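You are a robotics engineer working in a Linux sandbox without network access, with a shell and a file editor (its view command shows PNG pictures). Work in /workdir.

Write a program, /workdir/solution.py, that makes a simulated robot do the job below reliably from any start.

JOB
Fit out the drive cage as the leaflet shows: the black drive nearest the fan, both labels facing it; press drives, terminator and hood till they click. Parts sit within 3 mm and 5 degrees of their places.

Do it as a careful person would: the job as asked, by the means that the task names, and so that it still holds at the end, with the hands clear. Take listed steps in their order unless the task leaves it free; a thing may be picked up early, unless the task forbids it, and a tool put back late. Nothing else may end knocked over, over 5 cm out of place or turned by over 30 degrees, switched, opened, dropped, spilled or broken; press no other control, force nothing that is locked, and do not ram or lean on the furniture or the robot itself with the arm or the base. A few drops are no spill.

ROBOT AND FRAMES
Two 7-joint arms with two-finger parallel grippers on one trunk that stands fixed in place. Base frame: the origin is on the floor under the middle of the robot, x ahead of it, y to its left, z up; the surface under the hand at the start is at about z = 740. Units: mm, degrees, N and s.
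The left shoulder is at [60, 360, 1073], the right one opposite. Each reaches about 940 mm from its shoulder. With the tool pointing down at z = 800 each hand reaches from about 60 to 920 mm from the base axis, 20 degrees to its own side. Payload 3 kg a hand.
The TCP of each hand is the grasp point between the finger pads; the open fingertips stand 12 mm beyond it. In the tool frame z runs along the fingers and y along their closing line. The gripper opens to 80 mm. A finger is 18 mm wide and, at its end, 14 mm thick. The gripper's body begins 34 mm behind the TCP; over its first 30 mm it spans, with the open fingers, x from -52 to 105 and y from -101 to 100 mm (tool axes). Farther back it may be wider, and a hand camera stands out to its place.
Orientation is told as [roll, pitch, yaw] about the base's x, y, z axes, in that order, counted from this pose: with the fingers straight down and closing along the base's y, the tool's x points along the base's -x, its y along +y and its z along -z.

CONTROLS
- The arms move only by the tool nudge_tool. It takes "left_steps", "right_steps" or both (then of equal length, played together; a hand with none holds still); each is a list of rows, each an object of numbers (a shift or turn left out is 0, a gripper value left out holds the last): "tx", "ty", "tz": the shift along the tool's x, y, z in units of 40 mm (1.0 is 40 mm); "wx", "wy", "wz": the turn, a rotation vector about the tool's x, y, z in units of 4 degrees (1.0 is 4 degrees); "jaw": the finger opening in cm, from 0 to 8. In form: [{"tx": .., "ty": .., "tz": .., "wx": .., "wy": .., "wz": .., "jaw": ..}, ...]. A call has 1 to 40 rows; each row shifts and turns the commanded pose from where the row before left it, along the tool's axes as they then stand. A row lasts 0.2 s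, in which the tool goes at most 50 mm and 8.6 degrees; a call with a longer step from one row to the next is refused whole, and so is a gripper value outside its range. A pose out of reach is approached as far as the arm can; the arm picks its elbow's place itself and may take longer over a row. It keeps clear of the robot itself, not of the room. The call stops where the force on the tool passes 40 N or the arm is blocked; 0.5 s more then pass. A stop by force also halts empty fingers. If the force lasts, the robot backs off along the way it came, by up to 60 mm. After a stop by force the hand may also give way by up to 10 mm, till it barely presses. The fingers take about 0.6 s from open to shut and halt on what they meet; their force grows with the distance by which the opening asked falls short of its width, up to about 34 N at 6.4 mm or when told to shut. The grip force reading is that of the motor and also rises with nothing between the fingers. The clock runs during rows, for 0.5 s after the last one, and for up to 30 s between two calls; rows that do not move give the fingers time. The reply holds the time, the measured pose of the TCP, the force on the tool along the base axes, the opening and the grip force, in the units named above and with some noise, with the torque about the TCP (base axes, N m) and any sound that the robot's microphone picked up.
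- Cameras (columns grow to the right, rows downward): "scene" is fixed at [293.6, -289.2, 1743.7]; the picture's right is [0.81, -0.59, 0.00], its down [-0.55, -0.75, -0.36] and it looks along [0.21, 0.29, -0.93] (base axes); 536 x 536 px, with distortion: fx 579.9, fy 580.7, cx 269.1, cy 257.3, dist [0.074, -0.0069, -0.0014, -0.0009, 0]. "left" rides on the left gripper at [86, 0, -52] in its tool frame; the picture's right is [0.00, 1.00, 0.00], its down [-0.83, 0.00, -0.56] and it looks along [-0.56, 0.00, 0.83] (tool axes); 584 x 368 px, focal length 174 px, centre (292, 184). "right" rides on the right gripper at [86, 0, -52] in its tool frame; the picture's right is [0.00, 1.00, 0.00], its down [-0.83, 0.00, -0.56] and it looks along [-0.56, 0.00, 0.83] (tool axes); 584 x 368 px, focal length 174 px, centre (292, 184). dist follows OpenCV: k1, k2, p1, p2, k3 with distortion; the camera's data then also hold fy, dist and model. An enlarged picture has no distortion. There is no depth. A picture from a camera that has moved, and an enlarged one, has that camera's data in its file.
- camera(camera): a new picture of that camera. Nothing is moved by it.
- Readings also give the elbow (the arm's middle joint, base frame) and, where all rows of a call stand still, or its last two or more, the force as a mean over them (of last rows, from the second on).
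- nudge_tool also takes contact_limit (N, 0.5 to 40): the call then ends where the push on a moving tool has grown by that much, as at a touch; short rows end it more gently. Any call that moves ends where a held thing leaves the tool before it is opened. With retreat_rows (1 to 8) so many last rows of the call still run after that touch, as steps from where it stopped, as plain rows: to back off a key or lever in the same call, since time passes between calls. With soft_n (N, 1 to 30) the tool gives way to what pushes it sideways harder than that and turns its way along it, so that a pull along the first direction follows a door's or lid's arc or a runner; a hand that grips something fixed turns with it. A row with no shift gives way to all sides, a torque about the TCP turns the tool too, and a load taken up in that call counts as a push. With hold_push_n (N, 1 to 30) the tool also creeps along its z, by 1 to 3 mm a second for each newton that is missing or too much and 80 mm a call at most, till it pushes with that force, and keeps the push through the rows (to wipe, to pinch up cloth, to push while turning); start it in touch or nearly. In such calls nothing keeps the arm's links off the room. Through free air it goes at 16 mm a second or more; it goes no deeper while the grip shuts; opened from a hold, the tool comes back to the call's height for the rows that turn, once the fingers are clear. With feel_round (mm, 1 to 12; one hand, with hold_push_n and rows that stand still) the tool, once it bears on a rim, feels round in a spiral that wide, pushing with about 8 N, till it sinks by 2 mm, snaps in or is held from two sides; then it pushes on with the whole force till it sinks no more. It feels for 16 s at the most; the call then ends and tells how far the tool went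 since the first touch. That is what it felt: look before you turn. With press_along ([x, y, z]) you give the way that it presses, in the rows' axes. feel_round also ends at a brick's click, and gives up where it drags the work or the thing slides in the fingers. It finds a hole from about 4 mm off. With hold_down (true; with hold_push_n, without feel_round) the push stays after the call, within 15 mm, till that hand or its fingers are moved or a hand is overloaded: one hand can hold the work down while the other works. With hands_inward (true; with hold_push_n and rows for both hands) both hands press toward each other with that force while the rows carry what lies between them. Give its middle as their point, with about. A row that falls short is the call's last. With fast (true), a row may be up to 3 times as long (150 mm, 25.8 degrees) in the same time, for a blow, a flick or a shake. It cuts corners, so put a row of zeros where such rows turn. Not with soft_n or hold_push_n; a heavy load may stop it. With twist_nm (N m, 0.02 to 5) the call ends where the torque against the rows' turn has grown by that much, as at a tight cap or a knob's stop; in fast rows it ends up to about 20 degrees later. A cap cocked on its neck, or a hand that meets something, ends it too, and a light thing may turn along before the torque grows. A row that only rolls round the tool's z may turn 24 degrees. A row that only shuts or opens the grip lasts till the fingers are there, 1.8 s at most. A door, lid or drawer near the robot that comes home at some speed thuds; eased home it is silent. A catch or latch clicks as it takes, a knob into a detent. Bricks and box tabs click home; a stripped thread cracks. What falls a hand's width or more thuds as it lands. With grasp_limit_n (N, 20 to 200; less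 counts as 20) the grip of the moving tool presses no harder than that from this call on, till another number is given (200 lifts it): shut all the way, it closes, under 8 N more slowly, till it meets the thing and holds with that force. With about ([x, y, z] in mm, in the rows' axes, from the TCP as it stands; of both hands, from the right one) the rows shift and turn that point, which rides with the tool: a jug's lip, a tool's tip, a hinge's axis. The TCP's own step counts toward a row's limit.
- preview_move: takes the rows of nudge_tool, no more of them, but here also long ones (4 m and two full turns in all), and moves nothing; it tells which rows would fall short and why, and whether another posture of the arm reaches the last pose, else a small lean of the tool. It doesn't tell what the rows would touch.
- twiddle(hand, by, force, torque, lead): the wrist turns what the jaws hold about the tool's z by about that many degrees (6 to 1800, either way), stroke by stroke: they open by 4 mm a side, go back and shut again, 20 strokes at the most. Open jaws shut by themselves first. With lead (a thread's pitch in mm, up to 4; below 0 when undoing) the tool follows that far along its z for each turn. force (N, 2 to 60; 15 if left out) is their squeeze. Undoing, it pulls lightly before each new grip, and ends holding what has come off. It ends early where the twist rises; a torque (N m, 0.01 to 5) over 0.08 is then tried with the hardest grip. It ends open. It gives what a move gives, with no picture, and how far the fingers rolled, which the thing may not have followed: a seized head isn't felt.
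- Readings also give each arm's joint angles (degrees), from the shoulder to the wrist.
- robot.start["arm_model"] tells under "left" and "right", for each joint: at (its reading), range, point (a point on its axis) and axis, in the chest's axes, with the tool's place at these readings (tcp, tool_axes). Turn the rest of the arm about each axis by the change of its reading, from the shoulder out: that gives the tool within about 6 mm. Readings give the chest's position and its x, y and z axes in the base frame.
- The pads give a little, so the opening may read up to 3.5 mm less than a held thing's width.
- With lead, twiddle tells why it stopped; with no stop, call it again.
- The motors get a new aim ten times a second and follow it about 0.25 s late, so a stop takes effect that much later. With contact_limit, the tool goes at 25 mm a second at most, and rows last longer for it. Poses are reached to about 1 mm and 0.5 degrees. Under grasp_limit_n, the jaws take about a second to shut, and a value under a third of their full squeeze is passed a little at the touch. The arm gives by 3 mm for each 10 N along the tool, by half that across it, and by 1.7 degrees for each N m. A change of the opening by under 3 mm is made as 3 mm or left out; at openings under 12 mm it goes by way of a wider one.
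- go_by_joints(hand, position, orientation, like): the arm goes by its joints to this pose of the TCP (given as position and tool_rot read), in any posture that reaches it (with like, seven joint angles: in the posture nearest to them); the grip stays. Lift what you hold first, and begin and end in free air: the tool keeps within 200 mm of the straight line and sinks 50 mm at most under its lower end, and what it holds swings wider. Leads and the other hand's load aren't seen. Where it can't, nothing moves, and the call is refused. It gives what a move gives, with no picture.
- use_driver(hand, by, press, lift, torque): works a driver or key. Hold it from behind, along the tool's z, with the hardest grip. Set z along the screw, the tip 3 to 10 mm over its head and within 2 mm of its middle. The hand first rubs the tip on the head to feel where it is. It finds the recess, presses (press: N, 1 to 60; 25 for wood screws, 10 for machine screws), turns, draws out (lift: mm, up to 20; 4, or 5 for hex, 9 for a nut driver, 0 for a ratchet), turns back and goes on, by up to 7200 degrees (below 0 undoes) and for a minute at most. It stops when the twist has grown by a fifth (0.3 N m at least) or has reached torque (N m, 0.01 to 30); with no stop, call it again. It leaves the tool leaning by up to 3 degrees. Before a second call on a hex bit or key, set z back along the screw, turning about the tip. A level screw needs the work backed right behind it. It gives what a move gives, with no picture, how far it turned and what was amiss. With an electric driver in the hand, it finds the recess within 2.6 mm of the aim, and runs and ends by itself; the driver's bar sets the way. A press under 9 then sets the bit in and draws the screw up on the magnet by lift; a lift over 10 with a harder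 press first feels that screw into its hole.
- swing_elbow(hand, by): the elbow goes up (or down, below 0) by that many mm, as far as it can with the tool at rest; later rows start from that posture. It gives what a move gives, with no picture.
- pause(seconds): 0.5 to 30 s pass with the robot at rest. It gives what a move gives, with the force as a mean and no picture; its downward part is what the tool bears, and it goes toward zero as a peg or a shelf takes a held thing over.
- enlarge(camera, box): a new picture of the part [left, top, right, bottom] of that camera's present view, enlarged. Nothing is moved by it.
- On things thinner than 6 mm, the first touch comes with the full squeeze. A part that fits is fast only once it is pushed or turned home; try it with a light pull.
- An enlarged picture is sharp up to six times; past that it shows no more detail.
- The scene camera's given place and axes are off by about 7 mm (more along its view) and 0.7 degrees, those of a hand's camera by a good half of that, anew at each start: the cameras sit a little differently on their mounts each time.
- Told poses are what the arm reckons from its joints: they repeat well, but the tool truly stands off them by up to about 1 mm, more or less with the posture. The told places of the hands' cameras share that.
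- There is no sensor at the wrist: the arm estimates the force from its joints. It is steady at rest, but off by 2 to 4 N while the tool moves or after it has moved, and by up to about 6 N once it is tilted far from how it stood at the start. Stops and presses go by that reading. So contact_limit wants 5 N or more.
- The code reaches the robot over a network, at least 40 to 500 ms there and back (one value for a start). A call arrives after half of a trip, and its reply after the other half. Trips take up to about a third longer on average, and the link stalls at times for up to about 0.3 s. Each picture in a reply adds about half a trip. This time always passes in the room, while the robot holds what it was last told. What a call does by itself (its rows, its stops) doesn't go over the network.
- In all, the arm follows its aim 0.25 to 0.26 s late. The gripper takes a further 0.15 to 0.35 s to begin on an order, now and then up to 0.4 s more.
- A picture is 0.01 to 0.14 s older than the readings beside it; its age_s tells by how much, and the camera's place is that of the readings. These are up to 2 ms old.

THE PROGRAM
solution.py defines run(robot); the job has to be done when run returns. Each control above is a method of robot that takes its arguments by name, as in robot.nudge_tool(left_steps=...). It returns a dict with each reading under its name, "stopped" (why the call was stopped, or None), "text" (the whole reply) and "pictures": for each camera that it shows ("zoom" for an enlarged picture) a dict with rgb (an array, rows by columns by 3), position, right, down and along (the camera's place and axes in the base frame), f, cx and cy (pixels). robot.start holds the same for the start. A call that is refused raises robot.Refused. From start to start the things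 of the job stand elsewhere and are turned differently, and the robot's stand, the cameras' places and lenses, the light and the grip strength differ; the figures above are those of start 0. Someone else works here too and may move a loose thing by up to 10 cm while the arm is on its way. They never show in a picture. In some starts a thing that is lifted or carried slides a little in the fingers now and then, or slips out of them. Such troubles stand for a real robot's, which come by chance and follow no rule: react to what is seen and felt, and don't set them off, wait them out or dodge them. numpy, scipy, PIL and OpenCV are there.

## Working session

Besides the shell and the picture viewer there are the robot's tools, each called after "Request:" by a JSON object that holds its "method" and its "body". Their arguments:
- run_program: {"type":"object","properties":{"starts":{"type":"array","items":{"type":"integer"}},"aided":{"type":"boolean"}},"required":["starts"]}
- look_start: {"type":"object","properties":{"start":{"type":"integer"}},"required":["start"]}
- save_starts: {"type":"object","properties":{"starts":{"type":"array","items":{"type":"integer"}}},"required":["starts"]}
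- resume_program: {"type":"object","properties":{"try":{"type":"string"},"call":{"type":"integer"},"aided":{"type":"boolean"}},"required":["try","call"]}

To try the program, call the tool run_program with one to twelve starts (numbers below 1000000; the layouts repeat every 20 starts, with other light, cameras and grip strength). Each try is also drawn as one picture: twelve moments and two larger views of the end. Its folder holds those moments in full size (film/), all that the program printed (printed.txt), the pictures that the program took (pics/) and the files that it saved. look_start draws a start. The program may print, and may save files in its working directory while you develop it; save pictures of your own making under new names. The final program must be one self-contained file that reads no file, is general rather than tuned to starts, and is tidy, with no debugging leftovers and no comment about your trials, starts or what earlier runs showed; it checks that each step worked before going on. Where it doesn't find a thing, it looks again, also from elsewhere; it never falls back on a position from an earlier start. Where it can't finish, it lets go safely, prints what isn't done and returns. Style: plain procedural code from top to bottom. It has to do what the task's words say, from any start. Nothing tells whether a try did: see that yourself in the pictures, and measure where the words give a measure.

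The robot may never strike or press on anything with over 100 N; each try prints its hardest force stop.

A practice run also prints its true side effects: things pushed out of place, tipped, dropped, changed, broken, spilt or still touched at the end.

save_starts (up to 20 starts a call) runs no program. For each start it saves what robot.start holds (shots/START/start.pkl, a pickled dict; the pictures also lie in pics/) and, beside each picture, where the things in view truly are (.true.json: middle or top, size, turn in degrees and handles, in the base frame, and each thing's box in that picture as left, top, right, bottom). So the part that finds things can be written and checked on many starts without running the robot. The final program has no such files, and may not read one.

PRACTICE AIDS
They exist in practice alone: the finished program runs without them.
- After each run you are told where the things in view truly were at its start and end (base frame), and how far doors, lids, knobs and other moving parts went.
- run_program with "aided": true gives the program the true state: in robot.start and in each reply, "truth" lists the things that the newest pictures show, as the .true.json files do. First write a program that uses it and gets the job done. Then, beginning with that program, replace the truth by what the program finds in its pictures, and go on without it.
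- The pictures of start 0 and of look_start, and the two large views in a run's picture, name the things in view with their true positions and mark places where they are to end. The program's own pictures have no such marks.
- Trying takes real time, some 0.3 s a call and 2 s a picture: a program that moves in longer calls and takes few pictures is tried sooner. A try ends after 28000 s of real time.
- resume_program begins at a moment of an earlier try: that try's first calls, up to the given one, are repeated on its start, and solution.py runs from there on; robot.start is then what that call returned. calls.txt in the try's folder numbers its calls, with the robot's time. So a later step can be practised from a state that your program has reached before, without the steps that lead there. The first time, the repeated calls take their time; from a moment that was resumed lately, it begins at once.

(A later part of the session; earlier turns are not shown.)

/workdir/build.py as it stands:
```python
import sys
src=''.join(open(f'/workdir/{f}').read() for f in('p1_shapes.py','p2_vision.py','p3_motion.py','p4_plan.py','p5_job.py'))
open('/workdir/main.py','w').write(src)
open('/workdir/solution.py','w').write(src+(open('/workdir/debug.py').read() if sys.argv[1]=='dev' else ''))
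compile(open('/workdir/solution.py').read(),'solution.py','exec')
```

Request:
{"method": "run_program", "body": {"starts": [152,153,154,155,156,157,158,159,160,161,162,163], "aided": true}}

```text
start 152: the program ran to its end; ended at 777 s after 384 calls; force stops 0; side effects: none; picture: runs/045_start152/film.png
truly, at the start (base frame, mm): drive cage middle [712.0, -90.0, 812.0], turned 119.0 degrees; guide rail middle [718.0, 266.0, 823.0], turned 88.0 degrees; guide rail middle [716.0, 214.0, 823.0], turned 88.0 degrees; guide rail middle [714.0, 162.0, 823.0], turned -92.0 degrees; guide rail middle [712.0, 110.0, 823.0], turned -92.0 degrees; fan cassette middle [629.0, 243.0, 801.0], turned -92.0 degrees; dust filter middle [625.0, 139.0, 801.0], turned -92.0 degrees; silver disk drive middle [743.0, -316.0, 828.0], turned -87.0 degrees; black disk drive middle [683.0, -318.0, 828.0], turned -87.0 degrees; terminator middle [624.0, -423.0, 771.0], turned -87.0 degrees; cage hood middle [559.0, -319.0, 777.0], turned 161.0 degrees; rail holder middle [677.0, 189.0, 762.0], turned -92.0 degrees; drive holder middle [660.0, -350.0, 765.0], turned -87.0 degrees
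truly, at the end (base frame, mm): drive cage middle [712.0, -91.0, 812.0], turned 119.0 degrees; guide rail middle [693.0, -71.0, 833.0], turned 119.0 degrees; guide rail middle [649.0, -95.0, 833.0], turned 119.0 degrees; guide rail middle [743.0, -161.0, 833.0], turned -61.0 degrees; guide rail middle [700.0, -185.0, 833.0], turned -61.0 degrees; fan cassette middle [755.0, -95.0, 836.0], turned 119.0 degrees; dust filter middle [772.0, -86.0, 836.0], turned 119.0 degrees; silver disk drive middle [674.0, -140.0, 830.0], turned 119.0 degrees; black disk drive middle [718.0, -116.0, 830.0], turned 119.0 degrees; terminator middle [719.0, 9.0, 775.0], turned 119.0 degrees; cage hood middle [696.0, -128.0, 904.0], turned -61.0 degrees
The cage is fitted out.
real s 833 pics 87 clicks 4

start 153: the program ran to its end; ended at 717 s after 388 calls; force stops 0; side effects: none; picture: runs/045_start153/film.png
truly, at the start (base frame, mm): drive cage middle [585.0, 55.0, 812.0], turned 94.0 degrees; guide rail middle [587.0, 417.0, 823.0], turned 78.0 degrees; guide rail middle [577.0, 366.0, 823.0], turned 78.0 degrees; guide rail middle [566.0, 315.0, 823.0], turned -102.0 degrees; guide rail middle [555.0, 264.0, 823.0], turned -102.0 degrees; fan cassette middle [496.0, 409.0, 801.0], turned -102.0 degrees; dust filter middle [475.0, 307.0, 801.0], turned -102.0 degrees; silver disk drive middle [653.0, -173.0, 828.0], turned -85.0 degrees; black disk drive middle [593.0, -179.0, 828.0], turned -85.0 degrees; terminator middle [539.0, -287.0, 771.0], turned -85.0 degrees; cage hood middle [446.0, -193.0, 777.0], turned -118.0 degrees; rail holder middle [534.0, 348.0, 762.0], turned -102.0 degrees; drive holder middle [572.0, -211.0, 765.0],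 turned -85.0 degrees; drive cage leaflet middle [923.0, 117.0, 873.0], turned -100.0 degrees
truly, at the end (base frame, mm): drive cage middle [585.0, 55.0, 812.0], turned 94.0 degrees; guide rail middle [584.0, -22.0, 833.0], turned -86.0 degrees; guide rail middle [534.0, -25.0, 833.0], turned -86.0 degrees; guide rail middle [576.0, 81.0, 833.0], turned 94.0 degrees; guide rail middle [527.0, 77.0, 833.0], turned 94.0 degrees; fan cassette middle [622.0, 32.0, 836.0], turned 94.0 degrees; dust filter middle [642.0, 34.0, 836.0], turned 94.0 degrees; silver disk drive middle [530.0, 26.0, 830.0], turned 94.0 degrees; black disk drive middle [580.0, 29.0, 830.0], turned 94.0 degrees; terminator middle [634.0, 141.0, 774.0], turned 94.0 degrees; cage hood middle [555.0, 28.0, 904.0], turned -86.0 degrees; drive holder middle [572.0, -211.0, 765.0], turned -85.0 degrees
The cage is fitted out.
real s 840 pics 85 clicks 4

start 154: the program ran to its end; ended at 672 s after 371 calls; force stops 0; side effects: none; picture: runs/045_start154/film.png
truly, at the start (base frame, mm): drive cage middle [579.0, -59.0, 812.0], turned 164.0 degrees; guide rail middle [587.0, 270.0, 823.0], turned 88.0 degrees; guide rail middle [586.0, 218.0, 823.0], turned 88.0 degrees; guide rail middle [584.0, 166.0, 823.0], turned -92.0 degrees; guide rail middle [583.0, 114.0, 823.0], turned -92.0 degrees; fan cassette middle [499.0, 246.0, 801.0], turned -92.0 degrees; dust filter middle [496.0, 142.0, 801.0], turned -92.0 degrees; silver disk drive middle [650.0, -324.0, 828.0], turned -88.0 degrees; black disk drive middle [591.0, -326.0, 828.0], turned -88.0 degrees; terminator middle [530.0, -430.0, 771.0], turned -88.0 degrees; cage hood middle [445.0, -301.0, 774.0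], turned 53.0 degrees; drive holder middle [568.0, -357.0, 765.0], turned -88.0 degrees; rail holder middle [547.0, 193.0, 762.0], turned -92.0 degrees
truly, at the end (base frame, mm): drive cage middle [579.0, -59.0, 812.0], turned 164.0 degrees; guide rail middle [551.0, -59.0, 833.0], turned 164.0 degrees; guide rail middle [537.0, -107.0, 833.0], turned 164.0 degrees; guide rail middle [636.0, -135.0, 833.0], turned -16.0 degrees; guide rail middle [650.0, -87.0, 833.0], turned -16.0 degrees; fan cassette middle [613.0, -32.0, 836.0], turned 164.0 degrees; dust filter middle [618.0, -13.0, 836.0], turned 164.0 degrees; silver disk drive middle [587.0, -121.0, 830.0], turned 164.0 degrees; black disk drive middle [601.0, -73.0, 830.0], turned 164.0 degrees; terminator middle [514.0, 16.0, 775.0], turned 164.0 degrees; cage hood middle [594.0, -97.0, 904.0], turned -16.0 degrees; drive holder middle [568.0, -357.0, 765.0], turned -88.0 degrees
The cage is fitted out.
real s 725 pics 81 clicks 4

start 155: the program ran to its end; ended at 669 s after 339 calls; force stops 0; side effects: none; picture: runs/045_start155/film.png
truly, at the start (base frame, mm): drive cage middle [590.0, 28.0, 812.0], turned -19.0 degrees; guide rail middle [617.0, 359.0, 823.0], turned 70.0 degrees; guide rail middle [599.0, 311.0, 823.0], turned 70.0 degrees; guide rail middle [581.0, 262.0, 823.0], turned -110.0 degrees; guide rail middle [563.0, 213.0, 823.0], turned -110.0 degrees; fan cassette middle [563.0, 369.0, 801.0], turned 78.0 degrees; dust filter middle [490.0, 268.0, 801.0], turned -110.0 degrees; silver disk drive middle [660.0, -206.0, 828.0], turned -83.0 degrees; black disk drive middle [600.0, -213.0, 828.0], turned -83.0 degrees; terminator middle [548.0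, -321.0, 771.0], turned -83.0 degrees; cage hood middle [511.0, -223.0, 777.0], turned -83.0 degrees; drive holder middle [580.0, -245.0, 765.0], turned -83.0 degrees; rail holder middle [555.0, 299.0, 762.0], turned -110.0 degrees; drive cage leaflet middle [903.0, -37.0, 873.0], turned -80.0 degrees
truly, at the end (base frame, mm): drive cage middle [590.0, 28.0, 812.0], turned -19.0 degrees; guide rail middle [617.0, 26.0, 833.0], turned -19.0 degrees; guide rail middle [633.0, 74.0, 833.0], turned -20.0 degrees; guide rail middle [520.0, 60.0, 833.0], turned 161.0 degrees; guide rail middle [536.0, 108.0, 833.0], turned 161.0 degrees; fan cassette middle [555.0, 3.0, 836.0], turned -19.0 degrees; dust filter middle [547.0, -15.0, 836.0], turned -19.0 degrees; silver disk drive middle [585.0, 90.0, 830.0], turned -19.0 degrees; black disk drive middle [568.0, 43.0, 830.0], turned -19.0 degrees; terminator middle [650.0, -51.0, 774.0], turned -20.0 degrees; cage hood middle [577.0, 67.0, 904.0], turned -19.0 degrees; drive holder middle [580.0, -245.0, 765.0], turned -83.0 degrees
The cage is fitted out.
real s 779 pics 80 clicks 4

start 156: the program ran to its end; ended at 728 s after 354 calls; force stops 0; side effects: none; picture: runs/045_start156/film.png
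truly, at the start (base frame, mm): drive cage middle [559.0, -39.0, 812.0], turned 122.0 degrees; guide rail middle [557.0, 310.0, 823.0], turned 87.0 degrees; guide rail middle [555.0, 258.0, 823.0], turned 87.0 degrees; guide rail middle [553.0, 206.0, 823.0], turned -93.0 degrees; guide rail middle [550.0, 154.0, 823.0], turned -93.0 degrees; fan cassette middle [468.0, 288.0, 801.0], turned -93.0 degrees; dust filter middle [464.0, 184.0, 801.0], turned -93.0 degrees; silver disk drive middle [605.0, -269.0, 828.0], turned -85.0 degrees; black disk drive middle [545.0, -274.0, 828.0], turned -85.0 degrees; terminator middle [490.0, -382.0, 771.0], turned -85.0 degrees; cage hood middle [455.0, -283.0, 777.0], turned -85.0 degrees; drive holder middle [524.0, -306.0, 765.0], turned -85.0 degrees; rail holder middle [516.0, 234.0, 762.0], turned -93.0 degrees; drive cage leaflet middle [874.0, -47.0, 873.0], turned -91.0 degrees
truly, at the end (base frame, mm): drive cage middle [559.0, -39.0, 812.0], turned 122.0 degrees; guide rail middle [594.0, -107.0, 833.0], turned -58.0 degrees; guide rail middle [552.0, -134.0, 833.0], turned -58.0 degrees; guide rail middle [539.0, -20.0, 833.0], turned 122.0 degrees; guide rail middle [497.0, -46.0, 833.0], turned 123.0 degrees; fan cassette middle [603.0, -41.0, 836.0], turned 122.0 degrees; dust filter middle [619.0, -30.0, 836.0], turned 122.0 degrees; silver disk drive middle [524.0, -90.0, 830.0], turned 122.0 degrees; black disk drive middle [567.0, -63.0, 830.0], turned 122.0 degrees; terminator middle [561.0, 61.0, 775.0], turned 122.0 degrees; cage hood middle [546.0, -77.0, 904.0], turned -58.0 degrees; drive holder middle [524.0, -306.0, 765.0], turned -85.0 degrees
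The cage is fitted out.
real s 812 pics 76 clicks 4

start 157: the program ran to its end; ended at 617 s after 341 calls; force stops 0; side effects: none; picture: runs/045_start157/film.png
truly, at the start (base frame, mm): drive cage middle [541.0, -72.0, 812.0], turned -98.0 degrees; guide rail middle [540.0, 270.0, 823.0], turned 88.0 degrees; guide rail middle [538.0, 218.0, 823.0], turned 88.0 degrees; guide rail middle [536.0, 166.0, 823.0], turned -92.0 degrees; guide rail middle [534.0, 114.0, 823.0], turned -92.0 degrees; fan cassette middle [451.0, 247.0, 801.0], turned -92.0 degrees; dust filter middle [447.0, 143.0, 801.0], turned -92.0 degrees; silver disk drive middle [618.0, -339.0, 828.0], turned -93.0 degrees; black disk drive middle [558.0, -335.0, 828.0], turned -93.0 degrees; terminator middle [489.0, -434.0, 771.0], turned -93.0 degrees; cage hood middle [436.0, -280.0, 775.0], turned 179.0 degrees; rail holder middle [499.0, 193.0, 762.0], turned -92.0 degrees; drive holder middle [532.0, -364.0, 765.0], turned -93.0 degrees; drive cage leaflet middle [851.0, -72.0, 873.0], turned -81.0 degrees
truly, at the end (base frame, mm): drive cage middle [541.0, -72.0, 812.0], turned -98.0 degrees; guide rail middle [559.0, 2.0, 833.0], turned 82.0 degrees; guide rail middle [608.0, -5.0, 833.0], turned 82.0 degrees; guide rail middle [544.0, -100.0, 833.0], turned -98.0 degrees; guide rail middle [593.0, -107.0, 833.0], turned -98.0 degrees; fan cassette middle [509.0, -42.0, 836.0], turned -98.0 degrees; dust filter middle [490.0, -40.0, 836.0], turned -98.0 degrees; silver disk drive middle [601.0, -56.0, 830.0], turned -98.0 degrees; black disk drive middle [551.0, -49.0, 830.0], turned -98.0 degrees; terminator middle [475.0, -147.0, 775.0],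 turned -98.0 degrees; cage hood middle [576.0, -52.0, 904.0], turned 82.0 degrees; drive holder middle [532.0, -364.0, 765.0], turned -93.0 degrees
The cage is fitted out.
real s 694 pics 81 clicks 4

start 158: the program ran to its end; ended at 814 s after 447 calls; force stops 0; side effects: none; picture: runs/045_start158/film.png
truly, at the start (base frame, mm): drive cage middle [612.0, -25.0, 812.0], turned 156.0 degrees; guide rail middle [584.0, 311.0, 823.0], turned 81.0 degrees; guide rail middle [576.0, 260.0, 823.0], turned 81.0 degrees; guide rail middle [568.0, 209.0, 823.0], turned -99.0 degrees; guide rail middle [560.0, 157.0, 823.0], turned -99.0 degrees; fan cassette middle [493.0, 299.0, 801.0], turned -99.0 degrees; dust filter middle [477.0, 197.0, 801.0], turned -99.0 degrees; silver disk drive middle [664.0, -271.0, 828.0], turned -91.0 degrees; black disk drive middle [604.0, -270.0, 828.0], turned -91.0 degrees; terminator middle [538.0, -371.0, 771.0], turned -91.0 degrees; cage hood middle [446.0, -278.0, 776.0], turned -97.0 degrees; rail holder middle [535.0, 240.0, 762.0], turned -99.0 degrees; drive holder middle [580.0, -300.0, 765.0], turned -91.0 degrees; drive cage leaflet middle [900.0, -118.0, 873.0], turned -98.0 degrees
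truly, at the end (base frame, mm): drive cage middle [612.0, -25.0, 812.0], turned 156.0 degrees; guide rail middle [679.0, -62.0, 833.0], turned -24.0 degrees; guide rail middle [564.0, -65.0, 833.0], turned 156.0 degrees; guide rail middle [585.0, -20.0, 833.0], turned 156.0 degrees; guide rail middle [658.0, -108.0, 833.0], turned -24.0 degrees; fan cassette middle [650.0, -2.0, 836.0], turned 156.0 degrees; dust filter middle [657.0, 15.0, 836.0], turned 156.0 degrees; silver disk drive middle [611.0, -87.0, 830.0], turned 156.0 degrees; black disk drive middle [632.0, -41.0, 830.0], turned 156.0 degrees; terminator middle [559.0, 60.0, 775.0], turned 156.0 degrees; cage hood middle [622.0, -64.0, 904.0], turned 156.0 degrees; drive holder middle [579.0, -300.0, 765.0], turned -91.0 degrees
The cage is fitted out.
real s 901 pics 96 clicks 4

start 159: the program ran to its end; ended at 870 s after 413 calls; force stops 0; side effects: none; picture: runs/045_start159/film.png
truly, at the start (base frame, mm): drive cage middle [698.0, -92.0, 812.0], turned 104.0 degrees; guide rail middle [693.0, 268.0, 823.0], turned 77.0 degrees; guide rail middle [682.0, 217.0, 823.0], turned 77.0 degrees; guide rail middle [670.0, 166.0, 823.0], turned -103.0 degrees; guide rail middle [659.0, 115.0, 823.0], turned -103.0 degrees; fan cassette middle [602.0, 262.0, 801.0], turned -103.0 degrees; dust filter middle [579.0, 160.0, 801.0], turned -103.0 degrees; silver disk drive middle [741.0, -322.0, 828.0], turned -94.0 degrees; black disk drive middle [681.0, -318.0, 828.0], turned -94.0 degrees; terminator middle [610.0, -415.0, 771.0], turned -94.0 degrees; cage hood middle [552.0, -322.0, 777.0], turned -173.0 degrees; rail holder middle [639.0, 200.0, 762.0], turned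 -103.0 degrees; drive holder middle [655.0, -346.0, 765.0], turned -94.0 degrees
truly, at the end (base frame, mm): drive cage middle [698.0, -92.0, 812.0], turned 104.0 degrees; guide rail middle [685.0, -67.0, 833.0], turned 104.0 degrees; guide rail middle [636.0, -80.0, 833.0], turned 104.0 degrees; guide rail middle [661.0, -180.0, 833.0], turned -76.0 degrees; guide rail middle [709.0, -167.0, 833.0], turned -76.0 degrees; fan cassette middle [738.0, -107.0, 836.0], turned 104.0 degrees; dust filter middle [757.0, -103.0, 836.0], turned 104.0 degrees; silver disk drive middle [649.0, -130.0, 830.0], turned 104.0 degrees; black disk drive middle [697.0, -118.0, 830.0], turned 104.0 degrees; terminator middle [731.0, 2.0, 775.0], turned 104.0 degrees; cage hood middle [673.0, -124.0, 904.0], turned -76.0 degrees
The cage is fitted out.
real s 888 pics 93 clicks 4

start 160: the program ran to its end; ended at 850 s after 381 calls; force stops 0; side effects: none; picture: runs/045_start160/film.png
truly, at the start (base frame, mm): drive cage middle [627.0, -92.0, 812.0], turned 69.0 degrees; guide rail middle [594.0, 268.0, 823.0], turned 91.0 degrees; guide rail middle [595.0, 216.0, 823.0], turned 91.0 degrees; guide rail middle [596.0, 164.0, 823.0], turned -89.0 degrees; guide rail middle [597.0, 112.0, 823.0], turned -89.0 degrees; fan cassette middle [507.0, 240.0, 801.0], turned -89.0 degrees; dust filter middle [509.0, 136.0, 801.0], turned -89.0 degrees; silver disk drive middle [658.0, -334.0, 828.0], turned -93.0 degrees; black disk drive middle [598.0, -331.0, 828.0], turned -93.0 degrees; terminator middle [528.0, -429.0, 771.0], turned -93.0 degrees; cage hood middle [508.0, -326.0, 777.0], turned -93.0 degrees; rail holder middle [558.0, 189.0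, 762.0], turned -89.0 degrees; drive holder middle [572.0, -359.0, 765.0], turned -93.0 degrees; drive cage leaflet middle [898.0, 25.0, 873.0], turned -92.0 degrees
truly, at the end (base frame, mm): drive cage middle [627.0, -92.0, 812.0], turned 69.0 degrees; guide rail middle [547.0, -142.0, 833.0], turned -111.0 degrees; guide rail middle [630.0, -65.0, 833.0], turned 69.0 degrees; guide rail middle [584.0, -46.0, 833.0], turned 69.0 degrees; guide rail middle [593.0, -160.0, 833.0], turned -111.0 degrees; fan cassette middle [651.0, -128.0, 836.0], turned 69.0 degrees; dust filter middle [670.0, -134.0, 836.0], turned 69.0 degrees; silver disk drive middle [565.0, -95.0, 830.0], turned 69.0 degrees; black disk drive middle [612.0, -112.0, 830.0], turned 68.0 degrees; terminator middle [708.0, -34.0, 774.0], turned 69.0 degrees; cage hood middle [588.0, -104.0, 904.0], turned -111.0 degrees; drive holder middle [572.0, -359.0, 765.0], turned -93.0 degrees
The cage is fitted out.
real s 900 pics 81 clicks 4

start 161: the program ran to its end; ended at 751 s after 365 calls; force stops 0; side effects: none; picture: runs/045_start161/film.png
truly, at the start (base frame, mm): drive cage middle [674.0, -81.0, 812.0], turned -91.0 degrees; guide rail middle [714.0, 266.0, 823.0], turned 83.0 degrees; guide rail middle [708.0, 215.0, 823.0], turned 83.0 degrees; guide rail middle [701.0, 163.0, 823.0], turned -97.0 degrees; guide rail middle [695.0, 111.0, 823.0], turned -97.0 degrees; fan cassette middle [623.0, 251.0, 801.0], turned -97.0 degrees; dust filter middle [611.0, 148.0, 801.0], turned -97.0 degrees; silver disk drive middle [742.0, -290.0, 828.0], turned -79.0 degrees; black disk drive middle [683.0, -302.0, 828.0], turned -79.0 degrees; terminator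 middle [640.0, -415.0, 771.0], turned -79.0 degrees; cage hood middle [557.0, -288.0, 775.0], turned -79.0 degrees; rail holder middle [667.0, 193.0, 762.0], turned -97.0 degrees; drive holder middle [665.0, -336.0, 765.0], turned -79.0 degrees
truly, at the end (base frame, mm): drive cage middle [674.0, -81.0, 812.0], turned -91.0 degrees; guide rail middle [733.0, -6.0, 833.0], turned 89.0 degrees; guide rail middle [683.0, -5.0, 833.0], turned 89.0 degrees; guide rail middle [681.0, -108.0, 833.0], turned -91.0 degrees; guide rail middle [731.0, -109.0, 833.0], turned -91.0 degrees; fan cassette middle [639.0, -56.0, 836.0], turned -91.0 degrees; dust filter middle [620.0, -55.0, 836.0], turned -91.0 degrees; silver disk drive middle [732.0, -57.0, 830.0], turned -91.0 degrees; black disk drive middle [682.0, -57.0, 830.0], turned -91.0 degrees; terminator middle [618.0, -163.0, 774.0], turned -91.0 degrees; cage hood middle [707.0, -57.0, 904.0], turned -91.0 degrees
The cage is fitted out.
real s 789 pics 84 clicks 4

start 162: the program ran to its end; ended at 722 s after 371 calls; force stops 0; side effects: none; picture: runs/045_start162/film.png
truly, at the start (base frame, mm): drive cage middle [693.0, -99.0, 812.0], turned -84.0 degrees; guide rail middle [708.0, 218.0, 823.0], turned 90.0 degrees; guide rail middle [708.0, 166.0, 823.0], turned 90.0 degrees; guide rail middle [708.0, 114.0, 823.0], turned -90.0 degrees; guide rail middle [708.0, 62.0, 823.0], turned -90.0 degrees; fan cassette middle [620.0, 192.0, 801.0], turned -90.0 degrees; dust filter middle [620.0, 88.0, 801.0], turned -90.0 degrees; silver disk drive middle [740.0, -354.0, 828.0], turned -97.0 degrees; black disk drive middle [681.0, -346.0, 828.0], turned -97.0 degrees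; terminator middle [605.0, -440.0, 771.0], turned -97.0 degrees; cage hood middle [536.0, -333.0, 777.0], turned 72.0 degrees; drive holder middle [653.0, -373.0, 765.0], turned -97.0 degrees; rail holder middle [670.0, 140.0, 762.0], turned -90.0 degrees
truly, at the end (base frame, mm): drive cage middle [693.0, -99.0, 812.0], turned -84.0 degrees; guide rail middle [742.0, -17.0, 833.0], turned 96.0 degrees; guide rail middle [693.0, -21.0, 833.0], turned 96.0 degrees; guide rail middle [703.0, -124.0, 833.0], turned -84.0 degrees; guide rail middle [753.0, -119.0, 833.0], turned -84.0 degrees; fan cassette middle [655.0, -78.0, 836.0], turned -84.0 degrees; dust filter middle [636.0, -80.0, 836.0], turned -84.0 degrees; silver disk drive middle [748.0, -68.0, 830.0], turned -84.0 degrees; black disk drive middle [698.0, -73.0, 830.0], turned -84.0 degrees; terminator middle [647.0, -187.0, 775.0], turned -84.0 degrees; cage hood middle [723.0, -70.0, 904.0], turned 96.0 degrees
The cage is fitted out.
real s 765 pics 81 clicks 4

start 163: the program ran to its end; ended at 718 s after 388 calls; force stops 0; side effects: none; picture: runs/045_start163/film.png
truly, at the start (base frame, mm): drive cage middle [727.0, 30.0, 812.0], turned 74.0 degrees; guide rail middle [708.0, 368.0, 823.0], turned 90.0 degrees; guide rail middle [708.0, 316.0, 823.0], turned 90.0 degrees; guide rail middle [708.0, 264.0, 823.0], turned -90.0 degrees; guide rail middle [708.0, 212.0, 823.0], turned -90.0 degrees; fan cassette middle [620.0, 342.0, 801.0], turned -90.0 degrees; dust filter middle [620.0, 238.0, 801.0], turned -90.0 degrees; silver disk drive middle [774.0, -200.0, 828.0], turned -85.0 degrees; black disk drive middle [714.0, -206.0, 828.0], turned -85.0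 degrees; terminator middle [660.0, -313.0, 771.0], turned -85.0 degrees; cage hood middle [625.0, -214.0, 777.0], turned -85.0 degrees; rail holder middle [670.0, 290.0, 762.0], turned -90.0 degrees; drive holder middle [693.0, -238.0, 765.0], turned -85.0 degrees
truly, at the end (base frame, mm): drive cage middle [727.0, 30.0, 812.0], turned 74.0 degrees; guide rail middle [679.0, 71.0, 833.0], turned 74.0 degrees; guide rail middle [727.0, 57.0, 833.0], turned 74.0 degrees; guide rail middle [699.0, -42.0, 833.0], turned -106.0 degrees; guide rail middle [651.0, -29.0, 833.0], turned -106.0 degrees; fan cassette middle [754.0, -4.0, 836.0], turned 74.0 degrees; dust filter middle [773.0, -10.0, 836.0], turned 74.0 degrees; silver disk drive middle [665.0, 21.0, 830.0], turned 74.0 degrees; black disk drive middle [713.0, 7.0, 830.0], turned 74.0 degrees; terminator middle [802.0, 94.0, 774.0], turned 74.0 degrees; cage hood middle [689.0, 14.0, 904.0], turned -106.0 degrees
The cage is fitted out.
real s 782 pics 81 clicks 4
```

```bash
cd /workdir; python3 lg.py 045 .5 | grep -E "##|!|NOWAY|NOTSEEN|seek|#[0-9]" | cut -c1-420; mkdir -p bak_c11a; cp p[1-5]_*.py bak_c11a/
```

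```text
## 045_start152 [384   777] PRINT real s 833 pics 87 clicks 4
 <discover cage@2> cal <discover drive holder@20> #11:take:hood=0.28 <seek hood@26> found:err [-0.47 -0.25 -0.2 ] tilt 0/0 at [ 559. -319. 777.] zrow [ 0. -0. 1.] <discover cage@34> cal <discover rail holder@53>
[105] rail 3: R #57:meas:rail=0.13 sink -0.7 ok
[135] rail 4: R sink -0.3 #81:seat:rail=0.49 ok
[190] black drive: R sink 0.9pppppp *snappppp z-0.55 #108:seat:black drive=0.42 #109:seat:black drive=0.47 #111:seat:black drive=0.43 ok
## 045_start153 [388   717] PRINT real s 840 pics 85 clicks 4
 <discover cage@2> cal <discover drive holder@19> #11:take:hood=0.24 <seek hood@24> found:err [-0.89 0.91 -0.69] tilt 7/7 at [ 445. -192. 776.] zrow [-0.06 0.12 0.99] <discover cage@32> cal <discover rail holder@52>
## 045_start154 [371   672] PRINT real s 725 pics 81 clicks 4
 <discover cage@2> cal <discover drive holder@21> #11:take:hood=0.25 <seek hood@26> found:err [ 1.41 -0.17 -0.38] tilt 7/6 at [ 446. -301. 774.] zrow [-0.02 0.11 0.99] <discover cage@35> cal <discover rail holder@59>
[144] rail 4: R #78:base:cage=0.49 sink -0.1 ok
[199] black drive: R sink 0.8ppppp *snappppp z-0.7 #108:seat:black drive=0.39 #109:seat:black drive=0.35 ok
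## 045_start155 [339   669] PRINT real s 779 pics 80 clicks 4
 <discover cage@2> cal <discover drive holder@20> <discover cage@25> cal <discover rail holder@43> #24:take:fan=0.25 <seek fan@48> found:err [-0.61 -0.66 -0.29] tilt 1/0 at [562. 368. 801.] zrow [ 0. -0.01 1. ]
[143] silver drive: R sink 1.2ppppp *snappppp z-0.07 #93:base:cage=0.49 ok
[173] black drive: R sink 3.6ppppp *snappppp z-0.12 #108:seat:black drive=0.49 #109:seat:black drive=0.49 ok
## 045_start156 [354   728] PRINT real s 812 pics 76 clicks 4
[183] black drive: R sink 1.0pppp *snappppp z-0.44 #108:seat:black drive=0.49 #109:seat:black drive=0.49 ok
## 045_start157 [341   617] PRINT real s 694 pics 81 clicks 4
 <discover cage@2> cal <discover drive holder@21> #11:take:hood=0.23 <seek hood@26> found:err [-1.41 0.15 -0.87] tilt 6/6 at [ 435. -280. 774.] zrow [-0.06 0.08 1. ] <discover cage@35> cal <discover rail holder@52>
## 045_start158 [447   814] PRINT real s 901 pics 96 clicks 4
 <discover cage@2> cal <discover drive holder@19> #11:take:hood=0.29 <seek hood@24> found:err [-1.16 -0.69 -0.27] tilt 9/9 at [ 445. -279. 776.] zrow [-0.01 0.16 0.99] <discover cage@33> cal <discover rail holder@50>
[78] rail 2: L !!92[stopped in row 16 (left hand): the held thing left the tool; the commanded pose is now the measured one {'hear] *thud !92[ the rail 2 slipped out of the fingers]
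[92] rail 2: <seek rail 2@92> found:err [ 1.31 1.62 -0.33] tilt 15/15 at [587. 26. 821.] zrow [-0.19 -0.17 0.97] {c6.8 w33 sk[-5,-0,0] [16,1] 'rail holder'} L sink -0.1 L sink 2.1 ok
[264] black drive: R sink 1.3pppppp *snappppp z0.12 #131:seat:black drive=0.45 #134:seat:black drive=0.41 #135:seat:black drive=0.41 ok
## 045_start159 [413   870] PRINT real s 888 pics 93 clicks 4
 <discover cage@2> cal <discover drive holder@20> #11:take:hood=0.28 <seek hood@25> found:err [-0.13 -1.85 0.27] tilt 0/0 at [ 552. -324. 777.] zrow [-0. 0. 1.] <discover cage@34> cal <discover rail holder@55>
[86] rail 2: !!96[stopped in row 10 (left hand): the held thing left the tool; the commanded pose is now the measured one ] !96[ the rail 2 slipped out of the fingers]
[96] rail 2: <seek rail 2@96> found:err [-0.53 -0.54 0.08] tilt 0/0 at [681. 216. 823.] zrow [0. 0. 1.] L sink -0.1 ok
[238] fan: {c0.0 w29 sk[0,0,0] [0,0] 'rail holder'} L sink 0.6 R sink 3.7 sink 0.5 #142:base:cage=0.48 ok
## 045_start160 [381   850] PRINT real s 900 pics 81 clicks 4
[187] black drive: R sink 1.4ppppp *snappppp z-0.11 #109:seat:black drive=0.49 ok
## 045_start161 [365   751] PRINT real s 789 pics 84 clicks 4
 <discover cage@2> cal <discover drive holder@20> #10:take:terminator=0.35 <seek terminator@25> found:err [-0.49 -1.27 -0.24] tilt 1/0 at [ 640. -416. 771.] zrow [-0.01 0.01 1. ] #11:take:hood=0.22 <seek hood@34> found:err [-0.74 -1.66 -0.04] tilt 6/6 at [ 556. -290. 775.] zrow [0.07 0.08 0.99] <discover cage@42> cal <discover rail holder@61>
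## 045_start162 [371   722] PRINT real s 765 pics 81 clicks 4
 <discover cage@2> cal <discover drive holder@22> #11:take:hood=0.31 <seek hood@30> found:err [-0.08 -1.17 -0.21] tilt 1/0 at [ 536. -334. 777.] zrow [0. 0.01 1. ] <discover cage@40> cal <discover rail holder@59>
## 045_start163 [388   718] PRINT real s 782 pics 81 clicks 4
```

```bash
cd /workdir && echo '["rail 1","rail 3","fan","filter","terminator","hood"]' > DROPS && cp DROPS ONLY && python3 build.py dev
```

```text
(no output)
```

Request:
{"method": "run_program", "body": {"starts": [164,165,166,167,168,169,170,171], "aided": true}}

```text
start 164: the program ran to its end; ended at 1677 s after 602 calls; force stops 1, the hardest at 40 N; side effects: none; picture: runs/046_start164/film.png
truly, at the start (base frame, mm): drive cage middle [573.0, -129.0, 812.0], turned -163.0 degrees; guide rail middle [592.0, 217.0, 823.0], turned 89.0 degrees; guide rail middle [591.0, 165.0, 823.0], turned 89.0 degrees; guide rail middle [590.0, 113.0, 823.0], turned -91.0 degrees; guide rail middle [589.0, 61.0, 823.0], turned -91.0 degrees; fan cassette middle [504.0, 193.0, 801.0], turned -91.0 degrees; dust filter middle [502.0, 89.0, 801.0], turned -91.0 degrees; silver disk drive middle [645.0, -357.0, 828.0], turned -95.0 degrees; black disk drive middle [585.0, -352.0, 828.0], turned -95.0 degrees; terminator middle [513.0, -449.0, 771.0], turned -95.0 degrees; cage hood middle [461.0, -342.0, 777.0], turned 13.0 degrees; rail holder middle [553.0, 140.0, 762.0], turned -91.0 degrees; drive holder middle [559.0, -380.0, 765.0], turned -95.0 degrees; drive cage leaflet middle [900.0, -74.0, 873.0], turned -109.0 degrees
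truly, at the end (base frame, mm): drive cage middle [574.0, -129.0, 812.0], turned -163.0 degrees; guide rail middle [550.0, -144.0, 833.0], turned -163.0 degrees; guide rail middle [591.0, 178.0, 823.0], turned 89.0 degrees; guide rail middle [765.0, -104.0, 744.0], turned 172.0 degrees; guide rail middle [589.0, 72.0, 823.0], turned -91.0 degrees; fan cassette middle [531.0, 10.0, 759.0], turned -152.0 degrees; dust filter middle [530.0, 189.0, 764.0], turned 157.0 degrees; silver disk drive middle [645.0, -357.0, 828.0], turned -95.0 degrees; black disk drive middle [585.0, -352.0, 828.0], turned -95.0 degrees; terminator middle [513.0, -449.0, 771.0], turned -95.0 degrees; cage hood middle [607.0, -152.0, 904.0], turned 17.0 degrees; drive holder middle [559.0, -380.0, 765.0], turned -95.0 degrees
The cage is fitted out.
real s 3156 pics 143 clicks 1

start 165: the program ran to its end; ended at 1945 s after 725 calls; force stops 0; side effects: none; picture: runs/046_start165/film.png
truly, at the start (base frame, mm): drive cage middle [759.0, -144.0, 812.0], turned -12.0 degrees; guide rail middle [753.0, 218.0, 823.0], turned 88.0 degrees; guide rail middle [751.0, 166.0, 823.0], turned 88.0 degrees; guide rail middle [749.0, 114.0, 823.0], turned -92.0 degrees; guide rail middle [747.0, 62.0, 823.0], turned -92.0 degrees; fan cassette middle [664.0, 196.0, 801.0], turned -92.0 degrees; dust filter middle [660.0, 92.0, 801.0], turned -92.0 degrees; silver disk drive middle [806.0, -376.0, 828.0], turned -86.0 degrees; black disk drive middle [747.0, -380.0, 828.0], turned -86.0 degrees; terminator middle [690.0, -487.0, 771.0], turned -86.0 degrees; cage hood middle [629.0, -379.0, 777.0], turned 105.0 degrees; rail holder middle [712.0, 142.0, 762.0],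 turned -92.0 degrees; drive holder middle [725.0, -412.0, 765.0], turned -86.0 degrees
truly, at the end (base frame, mm): drive cage middle [760.0, -144.0, 812.0], turned -12.0 degrees; guide rail middle [697.0, -73.0, 833.0], turned 168.0 degrees; guide rail middle [752.0, 160.0, 823.0], turned 87.0 degrees; guide rail middle [930.0, -221.0, 744.0], turned 45.0 degrees; guide rail middle [746.0, 55.0, 823.0], turned -93.0 degrees; fan cassette middle [728.0, -174.0, 836.0], turned -12.0 degrees; dust filter middle [723.0, -192.0, 836.0], turned -12.0 degrees; silver disk drive middle [806.0, -376.0, 828.0], turned -86.0 degrees; black disk drive middle [747.0, -380.0, 828.0], turned -86.0 degrees; terminator middle [829.0, -215.0, 774.0], turned 168.0 degrees; cage hood middle [742.0, -108.0, 904.0], turned 168.0 degrees
The cage is fitted out.
real s 2546 pics 164 clicks 2

start 166: the program ran to its end; ended at 1343 s after 465 calls; force stops 0; side effects: cage fan on the floor; cage hood on the floor; picture: runs/046_start166/film.png
truly, at the start (base frame, mm): drive cage middle [605.0, -65.0, 812.0], turned -7.0 degrees; guide rail middle [594.0, 316.0, 823.0], turned 80.0 degrees; guide rail middle [585.0, 265.0, 823.0], turned 80.0 degrees; guide rail middle [576.0, 213.0, 823.0], turned -100.0 degrees; guide rail middle [566.0, 162.0, 823.0], turned -100.0 degrees; fan cassette middle [503.0, 306.0, 801.0], turned -100.0 degrees; dust filter middle [484.0, 204.0, 801.0], turned -100.0 degrees; silver disk drive middle [635.0, -259.0, 828.0], turned -90.0 degrees; black disk drive middle [575.0, -258.0, 828.0], turned -90.0 degrees; terminator middle [511.0, -360.0, 771.0], turned -90.0 degrees; cage hood middle [485.0, -258.0, 777.0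], turned -90.0 degrees; rail holder middle [543.0, 246.0, 762.0], turned -100.0 degrees; drive holder middle [551.0, -288.0, 765.0], turned -90.0 degrees
truly, at the end (base frame, mm): drive cage middle [605.0, -65.0, 812.0], turned -7.0 degrees; guide rail middle [632.0, -62.0, 833.0], turned -8.0 degrees; guide rail middle [583.0, 262.0, 823.0], turned 80.0 degrees; guide rail middle [530.0, -48.0, 833.0], turned 173.0 degrees; guide rail middle [564.0, 160.0, 823.0], turned -100.0 degrees; fan cassette middle [525.0, 233.0, 12.0], turned -101.0 degrees; dust filter middle [573.0, -116.0, 836.0], turned 173.0 degrees; silver disk drive middle [635.0, -259.0, 828.0], turned -90.0 degrees; black disk drive middle [575.0, -258.0, 828.0], turned -90.0 degrees; terminator middle [777.0, -246.0, 748.0], turned -108.0 degrees; cage hood middle [205.0, -291.0, 27.0], turned 67.0 degrees; drive holder middle [551.0, -288.0, 765.0], turned -90.0 degrees
The cage is fitted out.
real s 1924 pics 139 clicks 0

start 167: the program ran to its end; ended at 1587 s after 778 calls; force stops 0; side effects: none; picture: runs/046_start167/film.png
truly, at the start (base frame, mm): drive cage middle [580.0, -42.0, 812.0], turned -99.0 degrees; guide rail middle [608.0, 318.0, 823.0], turned 90.0 degrees; guide rail middle [608.0, 266.0, 823.0], turned 90.0 degrees; guide rail middle [608.0, 214.0, 823.0], turned -90.0 degrees; guide rail middle [608.0, 162.0, 823.0], turned -90.0 degrees; fan cassette middle [481.0, 262.0, 801.0], turned 102.0 degrees; dust filter middle [520.0, 188.0, 801.0], turned -90.0 degrees; silver disk drive middle [664.0, -272.0, 828.0], turned -85.0 degrees; black disk drive middle [604.0, -277.0, 828.0], turned -85.0 degrees; terminator middle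 [549.0, -384.0, 771.0], turned -85.0 degrees; cage hood middle [458.0, -262.0, 775.0], turned 175.0 degrees; rail holder middle [570.0, 240.0, 762.0], turned -90.0 degrees; drive holder middle [582.0, -309.0, 765.0], turned -85.0 degrees; drive cage leaflet middle [920.0, -82.0, 873.0], turned -93.0 degrees
truly, at the end (base frame, mm): drive cage middle [580.0, -42.0, 812.0], turned -99.0 degrees; guide rail middle [598.0, 32.0, 833.0], turned 82.0 degrees; guide rail middle [608.0, 266.0, 823.0], turned 90.0 degrees; guide rail middle [583.0, -69.0, 833.0], turned -99.0 degrees; guide rail middle [608.0, 163.0, 823.0], turned -90.0 degrees; fan cassette middle [544.0, 105.0, 783.0], turned -99.0 degrees; dust filter middle [529.0, -8.0, 836.0], turned -99.0 degrees; silver disk drive middle [665.0, -270.0, 828.0], turned -84.0 degrees; black disk drive middle [605.0, -276.0, 828.0], turned -84.0 degrees; terminator middle [513.0, -116.0, 774.0], turned 81.0 degrees; cage hood middle [615.0, -22.0, 904.0], turned 81.0 degrees; drive holder middle [584.0, -308.0, 765.0], turned -85.0 degrees
The cage is fitted out.
real s 1570 pics 189 clicks 2

start 168: the program ran to its end; ended at 1753 s after 622 calls; force stops 2, the hardest at 40 N; side effects: none; picture: runs/046_start168/film.png
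truly, at the start (base frame, mm): drive cage middle [652.0, -71.0, 812.0], turned -78.0 degrees; guide rail middle [651.0, 269.0, 823.0], turned 81.0 degrees; guide rail middle [643.0, 217.0, 823.0], turned 81.0 degrees; guide rail middle [635.0, 166.0, 823.0], turned -99.0 degrees; guide rail middle [627.0, 114.0, 823.0], turned -99.0 degrees; fan cassette middle [560.0, 257.0, 801.0], turned -99.0 degrees; dust filter middle [544.0, 154.0, 801.0], turned -99.0 degrees; silver disk drive middle [685.0, -308.0, 828.0], turned -90.0 degrees; black disk drive middle [625.0, -308.0, 828.0], turned -90.0 degrees; terminator middle [562.0, -411.0, 771.0], turned -90.0 degrees; cage hood middle [515.0, -303.0, 777.0], turned 111.0 degrees; rail holder middle [601.0, 198.0, 762.0], turned -99.0 degrees; drive holder middle [602.0, -338.0, 765.0], turned -90.0 degrees
truly, at the end (base frame, mm): drive cage middle [652.0, -71.0, 812.0], turned -78.0 degrees; guide rail middle [644.0, 5.0, 833.0], turned 102.0 degrees; guide rail middle [642.0, 217.0, 823.0], turned 81.0 degrees; guide rail middle [664.0, -95.0, 833.0], turned -78.0 degrees; guide rail middle [626.0, 114.0, 823.0], turned -99.0 degrees; fan cassette middle [612.0, -55.0, 836.0], turned 102.0 degrees; dust filter middle [507.0, 39.0, 743.0], turned -47.0 degrees; silver disk drive middle [685.0, -308.0, 828.0], turned -90.0 degrees; black disk drive middle [625.0, -308.0, 828.0], turned -89.0 degrees; terminator middle [562.0, -411.0, 771.0], turned -90.0 degrees; cage hood middle [652.0, -194.0, 781.0], turned -89.0 degrees; drive holder middle [602.0, -338.0, 765.0], turned -90.0 degrees
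The cage is fitted out.
real s 3168 pics 153 clicks 0

start 169: the program ran to its end; ended at 1961 s after 874 calls; force stops 0; side effects: none; picture: runs/046_start169/film.png
truly, at the start (base frame, mm): drive cage middle [619.0, 10.0, 812.0], turned 158.0 degrees; guide rail middle [586.0, 368.0, 823.0], turned 95.0 degrees; guide rail middle [591.0, 316.0, 823.0], turned 95.0 degrees; guide rail middle [596.0, 264.0, 823.0], turned -85.0 degrees; guide rail middle [601.0, 213.0, 823.0], turned -85.0 degrees; fan cassette middle [501.0, 334.0, 801.0], turned -85.0 degrees; dust filter middle [511.0, 230.0, 801.0], turned -85.0 degrees; silver disk drive middle [650.0, -221.0, 828.0], turned -86.0 degrees; black disk drive middle [590.0, -225.0, 828.0], turned -86.0 degrees; terminator middle [534.0, -332.0, 771.0], turned -86.0 degrees; cage hood middle [500.0, -245.0, 777.0], turned 95.0 degrees; drive holder middle [568.0, -257.0, 765.0], turned -86.0 degrees; rail holder middle [556.0, 287.0, 762.0], turned -85.0 degrees
truly, at the end (base frame, mm): drive cage middle [619.0, 10.0, 812.0], turned 158.0 degrees; guide rail middle [591.0, 317.0, 823.0], turned 95.0 degrees; guide rail middle [601.0, 212.0, 823.0], turned -85.0 degrees; fan cassette middle [403.0, 325.0, 752.0], turned -85.0 degrees; dust filter middle [662.0, 52.0, 836.0], turned 158.0 degrees; silver disk drive middle [650.0, -221.0, 828.0], turned -86.0 degrees; black disk drive middle [590.0, -225.0, 828.0], turned -86.0 degrees; terminator middle [423.0, -143.0, 748.0], turned 72.0 degrees; cage hood middle [630.0, -29.0, 904.0], turned 158.0 degrees; drive holder middle [568.0, -257.0, 765.0], turned -86.0 degrees
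The cage is fitted out.
real s 1829 pics 201 clicks 1

start 170: the program ran to its end; ended at 787 s after 424 calls; force stops 0; side effects: none; picture: runs/046_start170/film.png
truly, at the start (base frame, mm): drive cage middle [621.0, 80.0, 812.0], turned -101.0 degrees; guide rail middle [630.0, 420.0, 823.0], turned 97.0 degrees; guide rail middle [636.0, 369.0, 823.0], turned 97.0 degrees; guide rail middle [642.0, 317.0, 823.0], turned -83.0 degrees; guide rail middle [648.0, 265.0, 823.0], turned -83.0 degrees; fan cassette middle [545.0, 384.0, 801.0], turned -83.0 degrees; dust filter middle [557.0, 281.0, 801.0], turned -83.0 degrees; silver disk drive middle [718.0, -146.0, 828.0], turned -85.0 degrees; black disk drive middle [658.0, -151.0, 828.0], turned -85.0 degrees; terminator middle [603.0, -258.0, 771.0], turned -85.0 degrees; cage hood middle [528.0, -116.0, 775.0], turned -175.0 degrees; rail holder middle [601.0, 339.0, 762.0], turned -83.0 degrees; drive holder middle [636.0, -183.0, 765.0], turned -85.0 degrees
truly, at the end (base frame, mm): drive cage middle [621.0, 80.0, 812.0], turned -101.0 degrees; guide rail middle [641.0, 154.0, 833.0], turned 79.0 degrees; guide rail middle [636.0, 369.0, 823.0], turned 97.0 degrees; guide rail middle [623.0, 53.0, 833.0], turned -101.0 degrees; guide rail middle [648.0, 266.0, 823.0], turned -83.0 degrees; fan cassette middle [590.0, 111.0, 836.0], turned -101.0 degrees; dust filter middle [571.0, 115.0, 836.0], turned -101.0 degrees; silver disk drive middle [718.0, -146.0, 828.0], turned -85.0 degrees; black disk drive middle [658.0, -151.0, 828.0], turned -85.0 degrees; terminator middle [552.0, 9.0, 775.0], turned 79.0 degrees; cage hood middle [657.0, 99.0, 904.0], turned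 79.0 degrees; drive holder middle [637.0, -183.0, 765.0], turned -85.0 degrees
The cage is fitted out.
real s 710 pics 109 clicks 2

start 171: the program ran to its end; ended at 1809 s after 755 calls; force stops 0; side effects: cage rails tipped; picture: runs/046_start171/film.png
truly, at the start (base frame, mm): drive cage middle [682.0, -85.0, 812.0], turned 8.0 degrees; guide rail middle [653.0, 220.0, 823.0], turned 86.0 degrees; guide rail middle [649.0, 168.0, 823.0], turned 86.0 degrees; guide rail middle [646.0, 116.0, 823.0], turned -94.0 degrees; guide rail middle [642.0, 64.0, 823.0], turned -94.0 degrees; fan cassette middle [563.0, 200.0, 801.0], turned -94.0 degrees; dust filter middle [556.0, 96.0, 801.0], turned -94.0 degrees; silver disk drive middle [685.0, -320.0, 828.0], turned -93.0 degrees; black disk drive middle [625.0, -317.0, 828.0], turned -93.0 degrees; terminator middle [556.0, -416.0, 771.0], turned -93.0 degrees; cage hood middle [535.0, -313.0, 777.0], turned -93.0 degrees; rail holder middle [609.0, 145.0, 762.0], turned -94.0 degrees; drive holder middle [599.0, -346.0, 765.0], turned -93.0 degrees
truly, at the end (base frame, mm): drive cage middle [682.0, -85.0, 812.0], turned 8.0 degrees; guide rail middle [701.0, -25.0, 833.0], turned 7.0 degrees; guide rail middle [669.0, 133.0, 852.0], turned 98.0 degrees; guide rail middle [605.0, -88.0, 833.0], turned -172.0 degrees; guide rail middle [677.0, 66.0, 931.0], turned -82.0 degrees; fan cassette middle [662.0, -124.0, 836.0], turned 8.0 degrees; dust filter middle [572.0, 177.0, 743.0], turned -58.0 degrees; silver disk drive middle [685.0, -320.0, 828.0], turned -93.0 degrees; black disk drive middle [625.0, -317.0, 828.0], turned -93.0 degrees; terminator middle [854.0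, -631.0, 748.0], turned 134.0 degrees; cage hood middle [608.0, 247.0, 767.0], turned 43.0 degrees; drive holder middle [599.0, -346.0, 765.0], turned -93.0 degrees
The cage is fitted out.
real s 1989 pics 201 clicks 0
```

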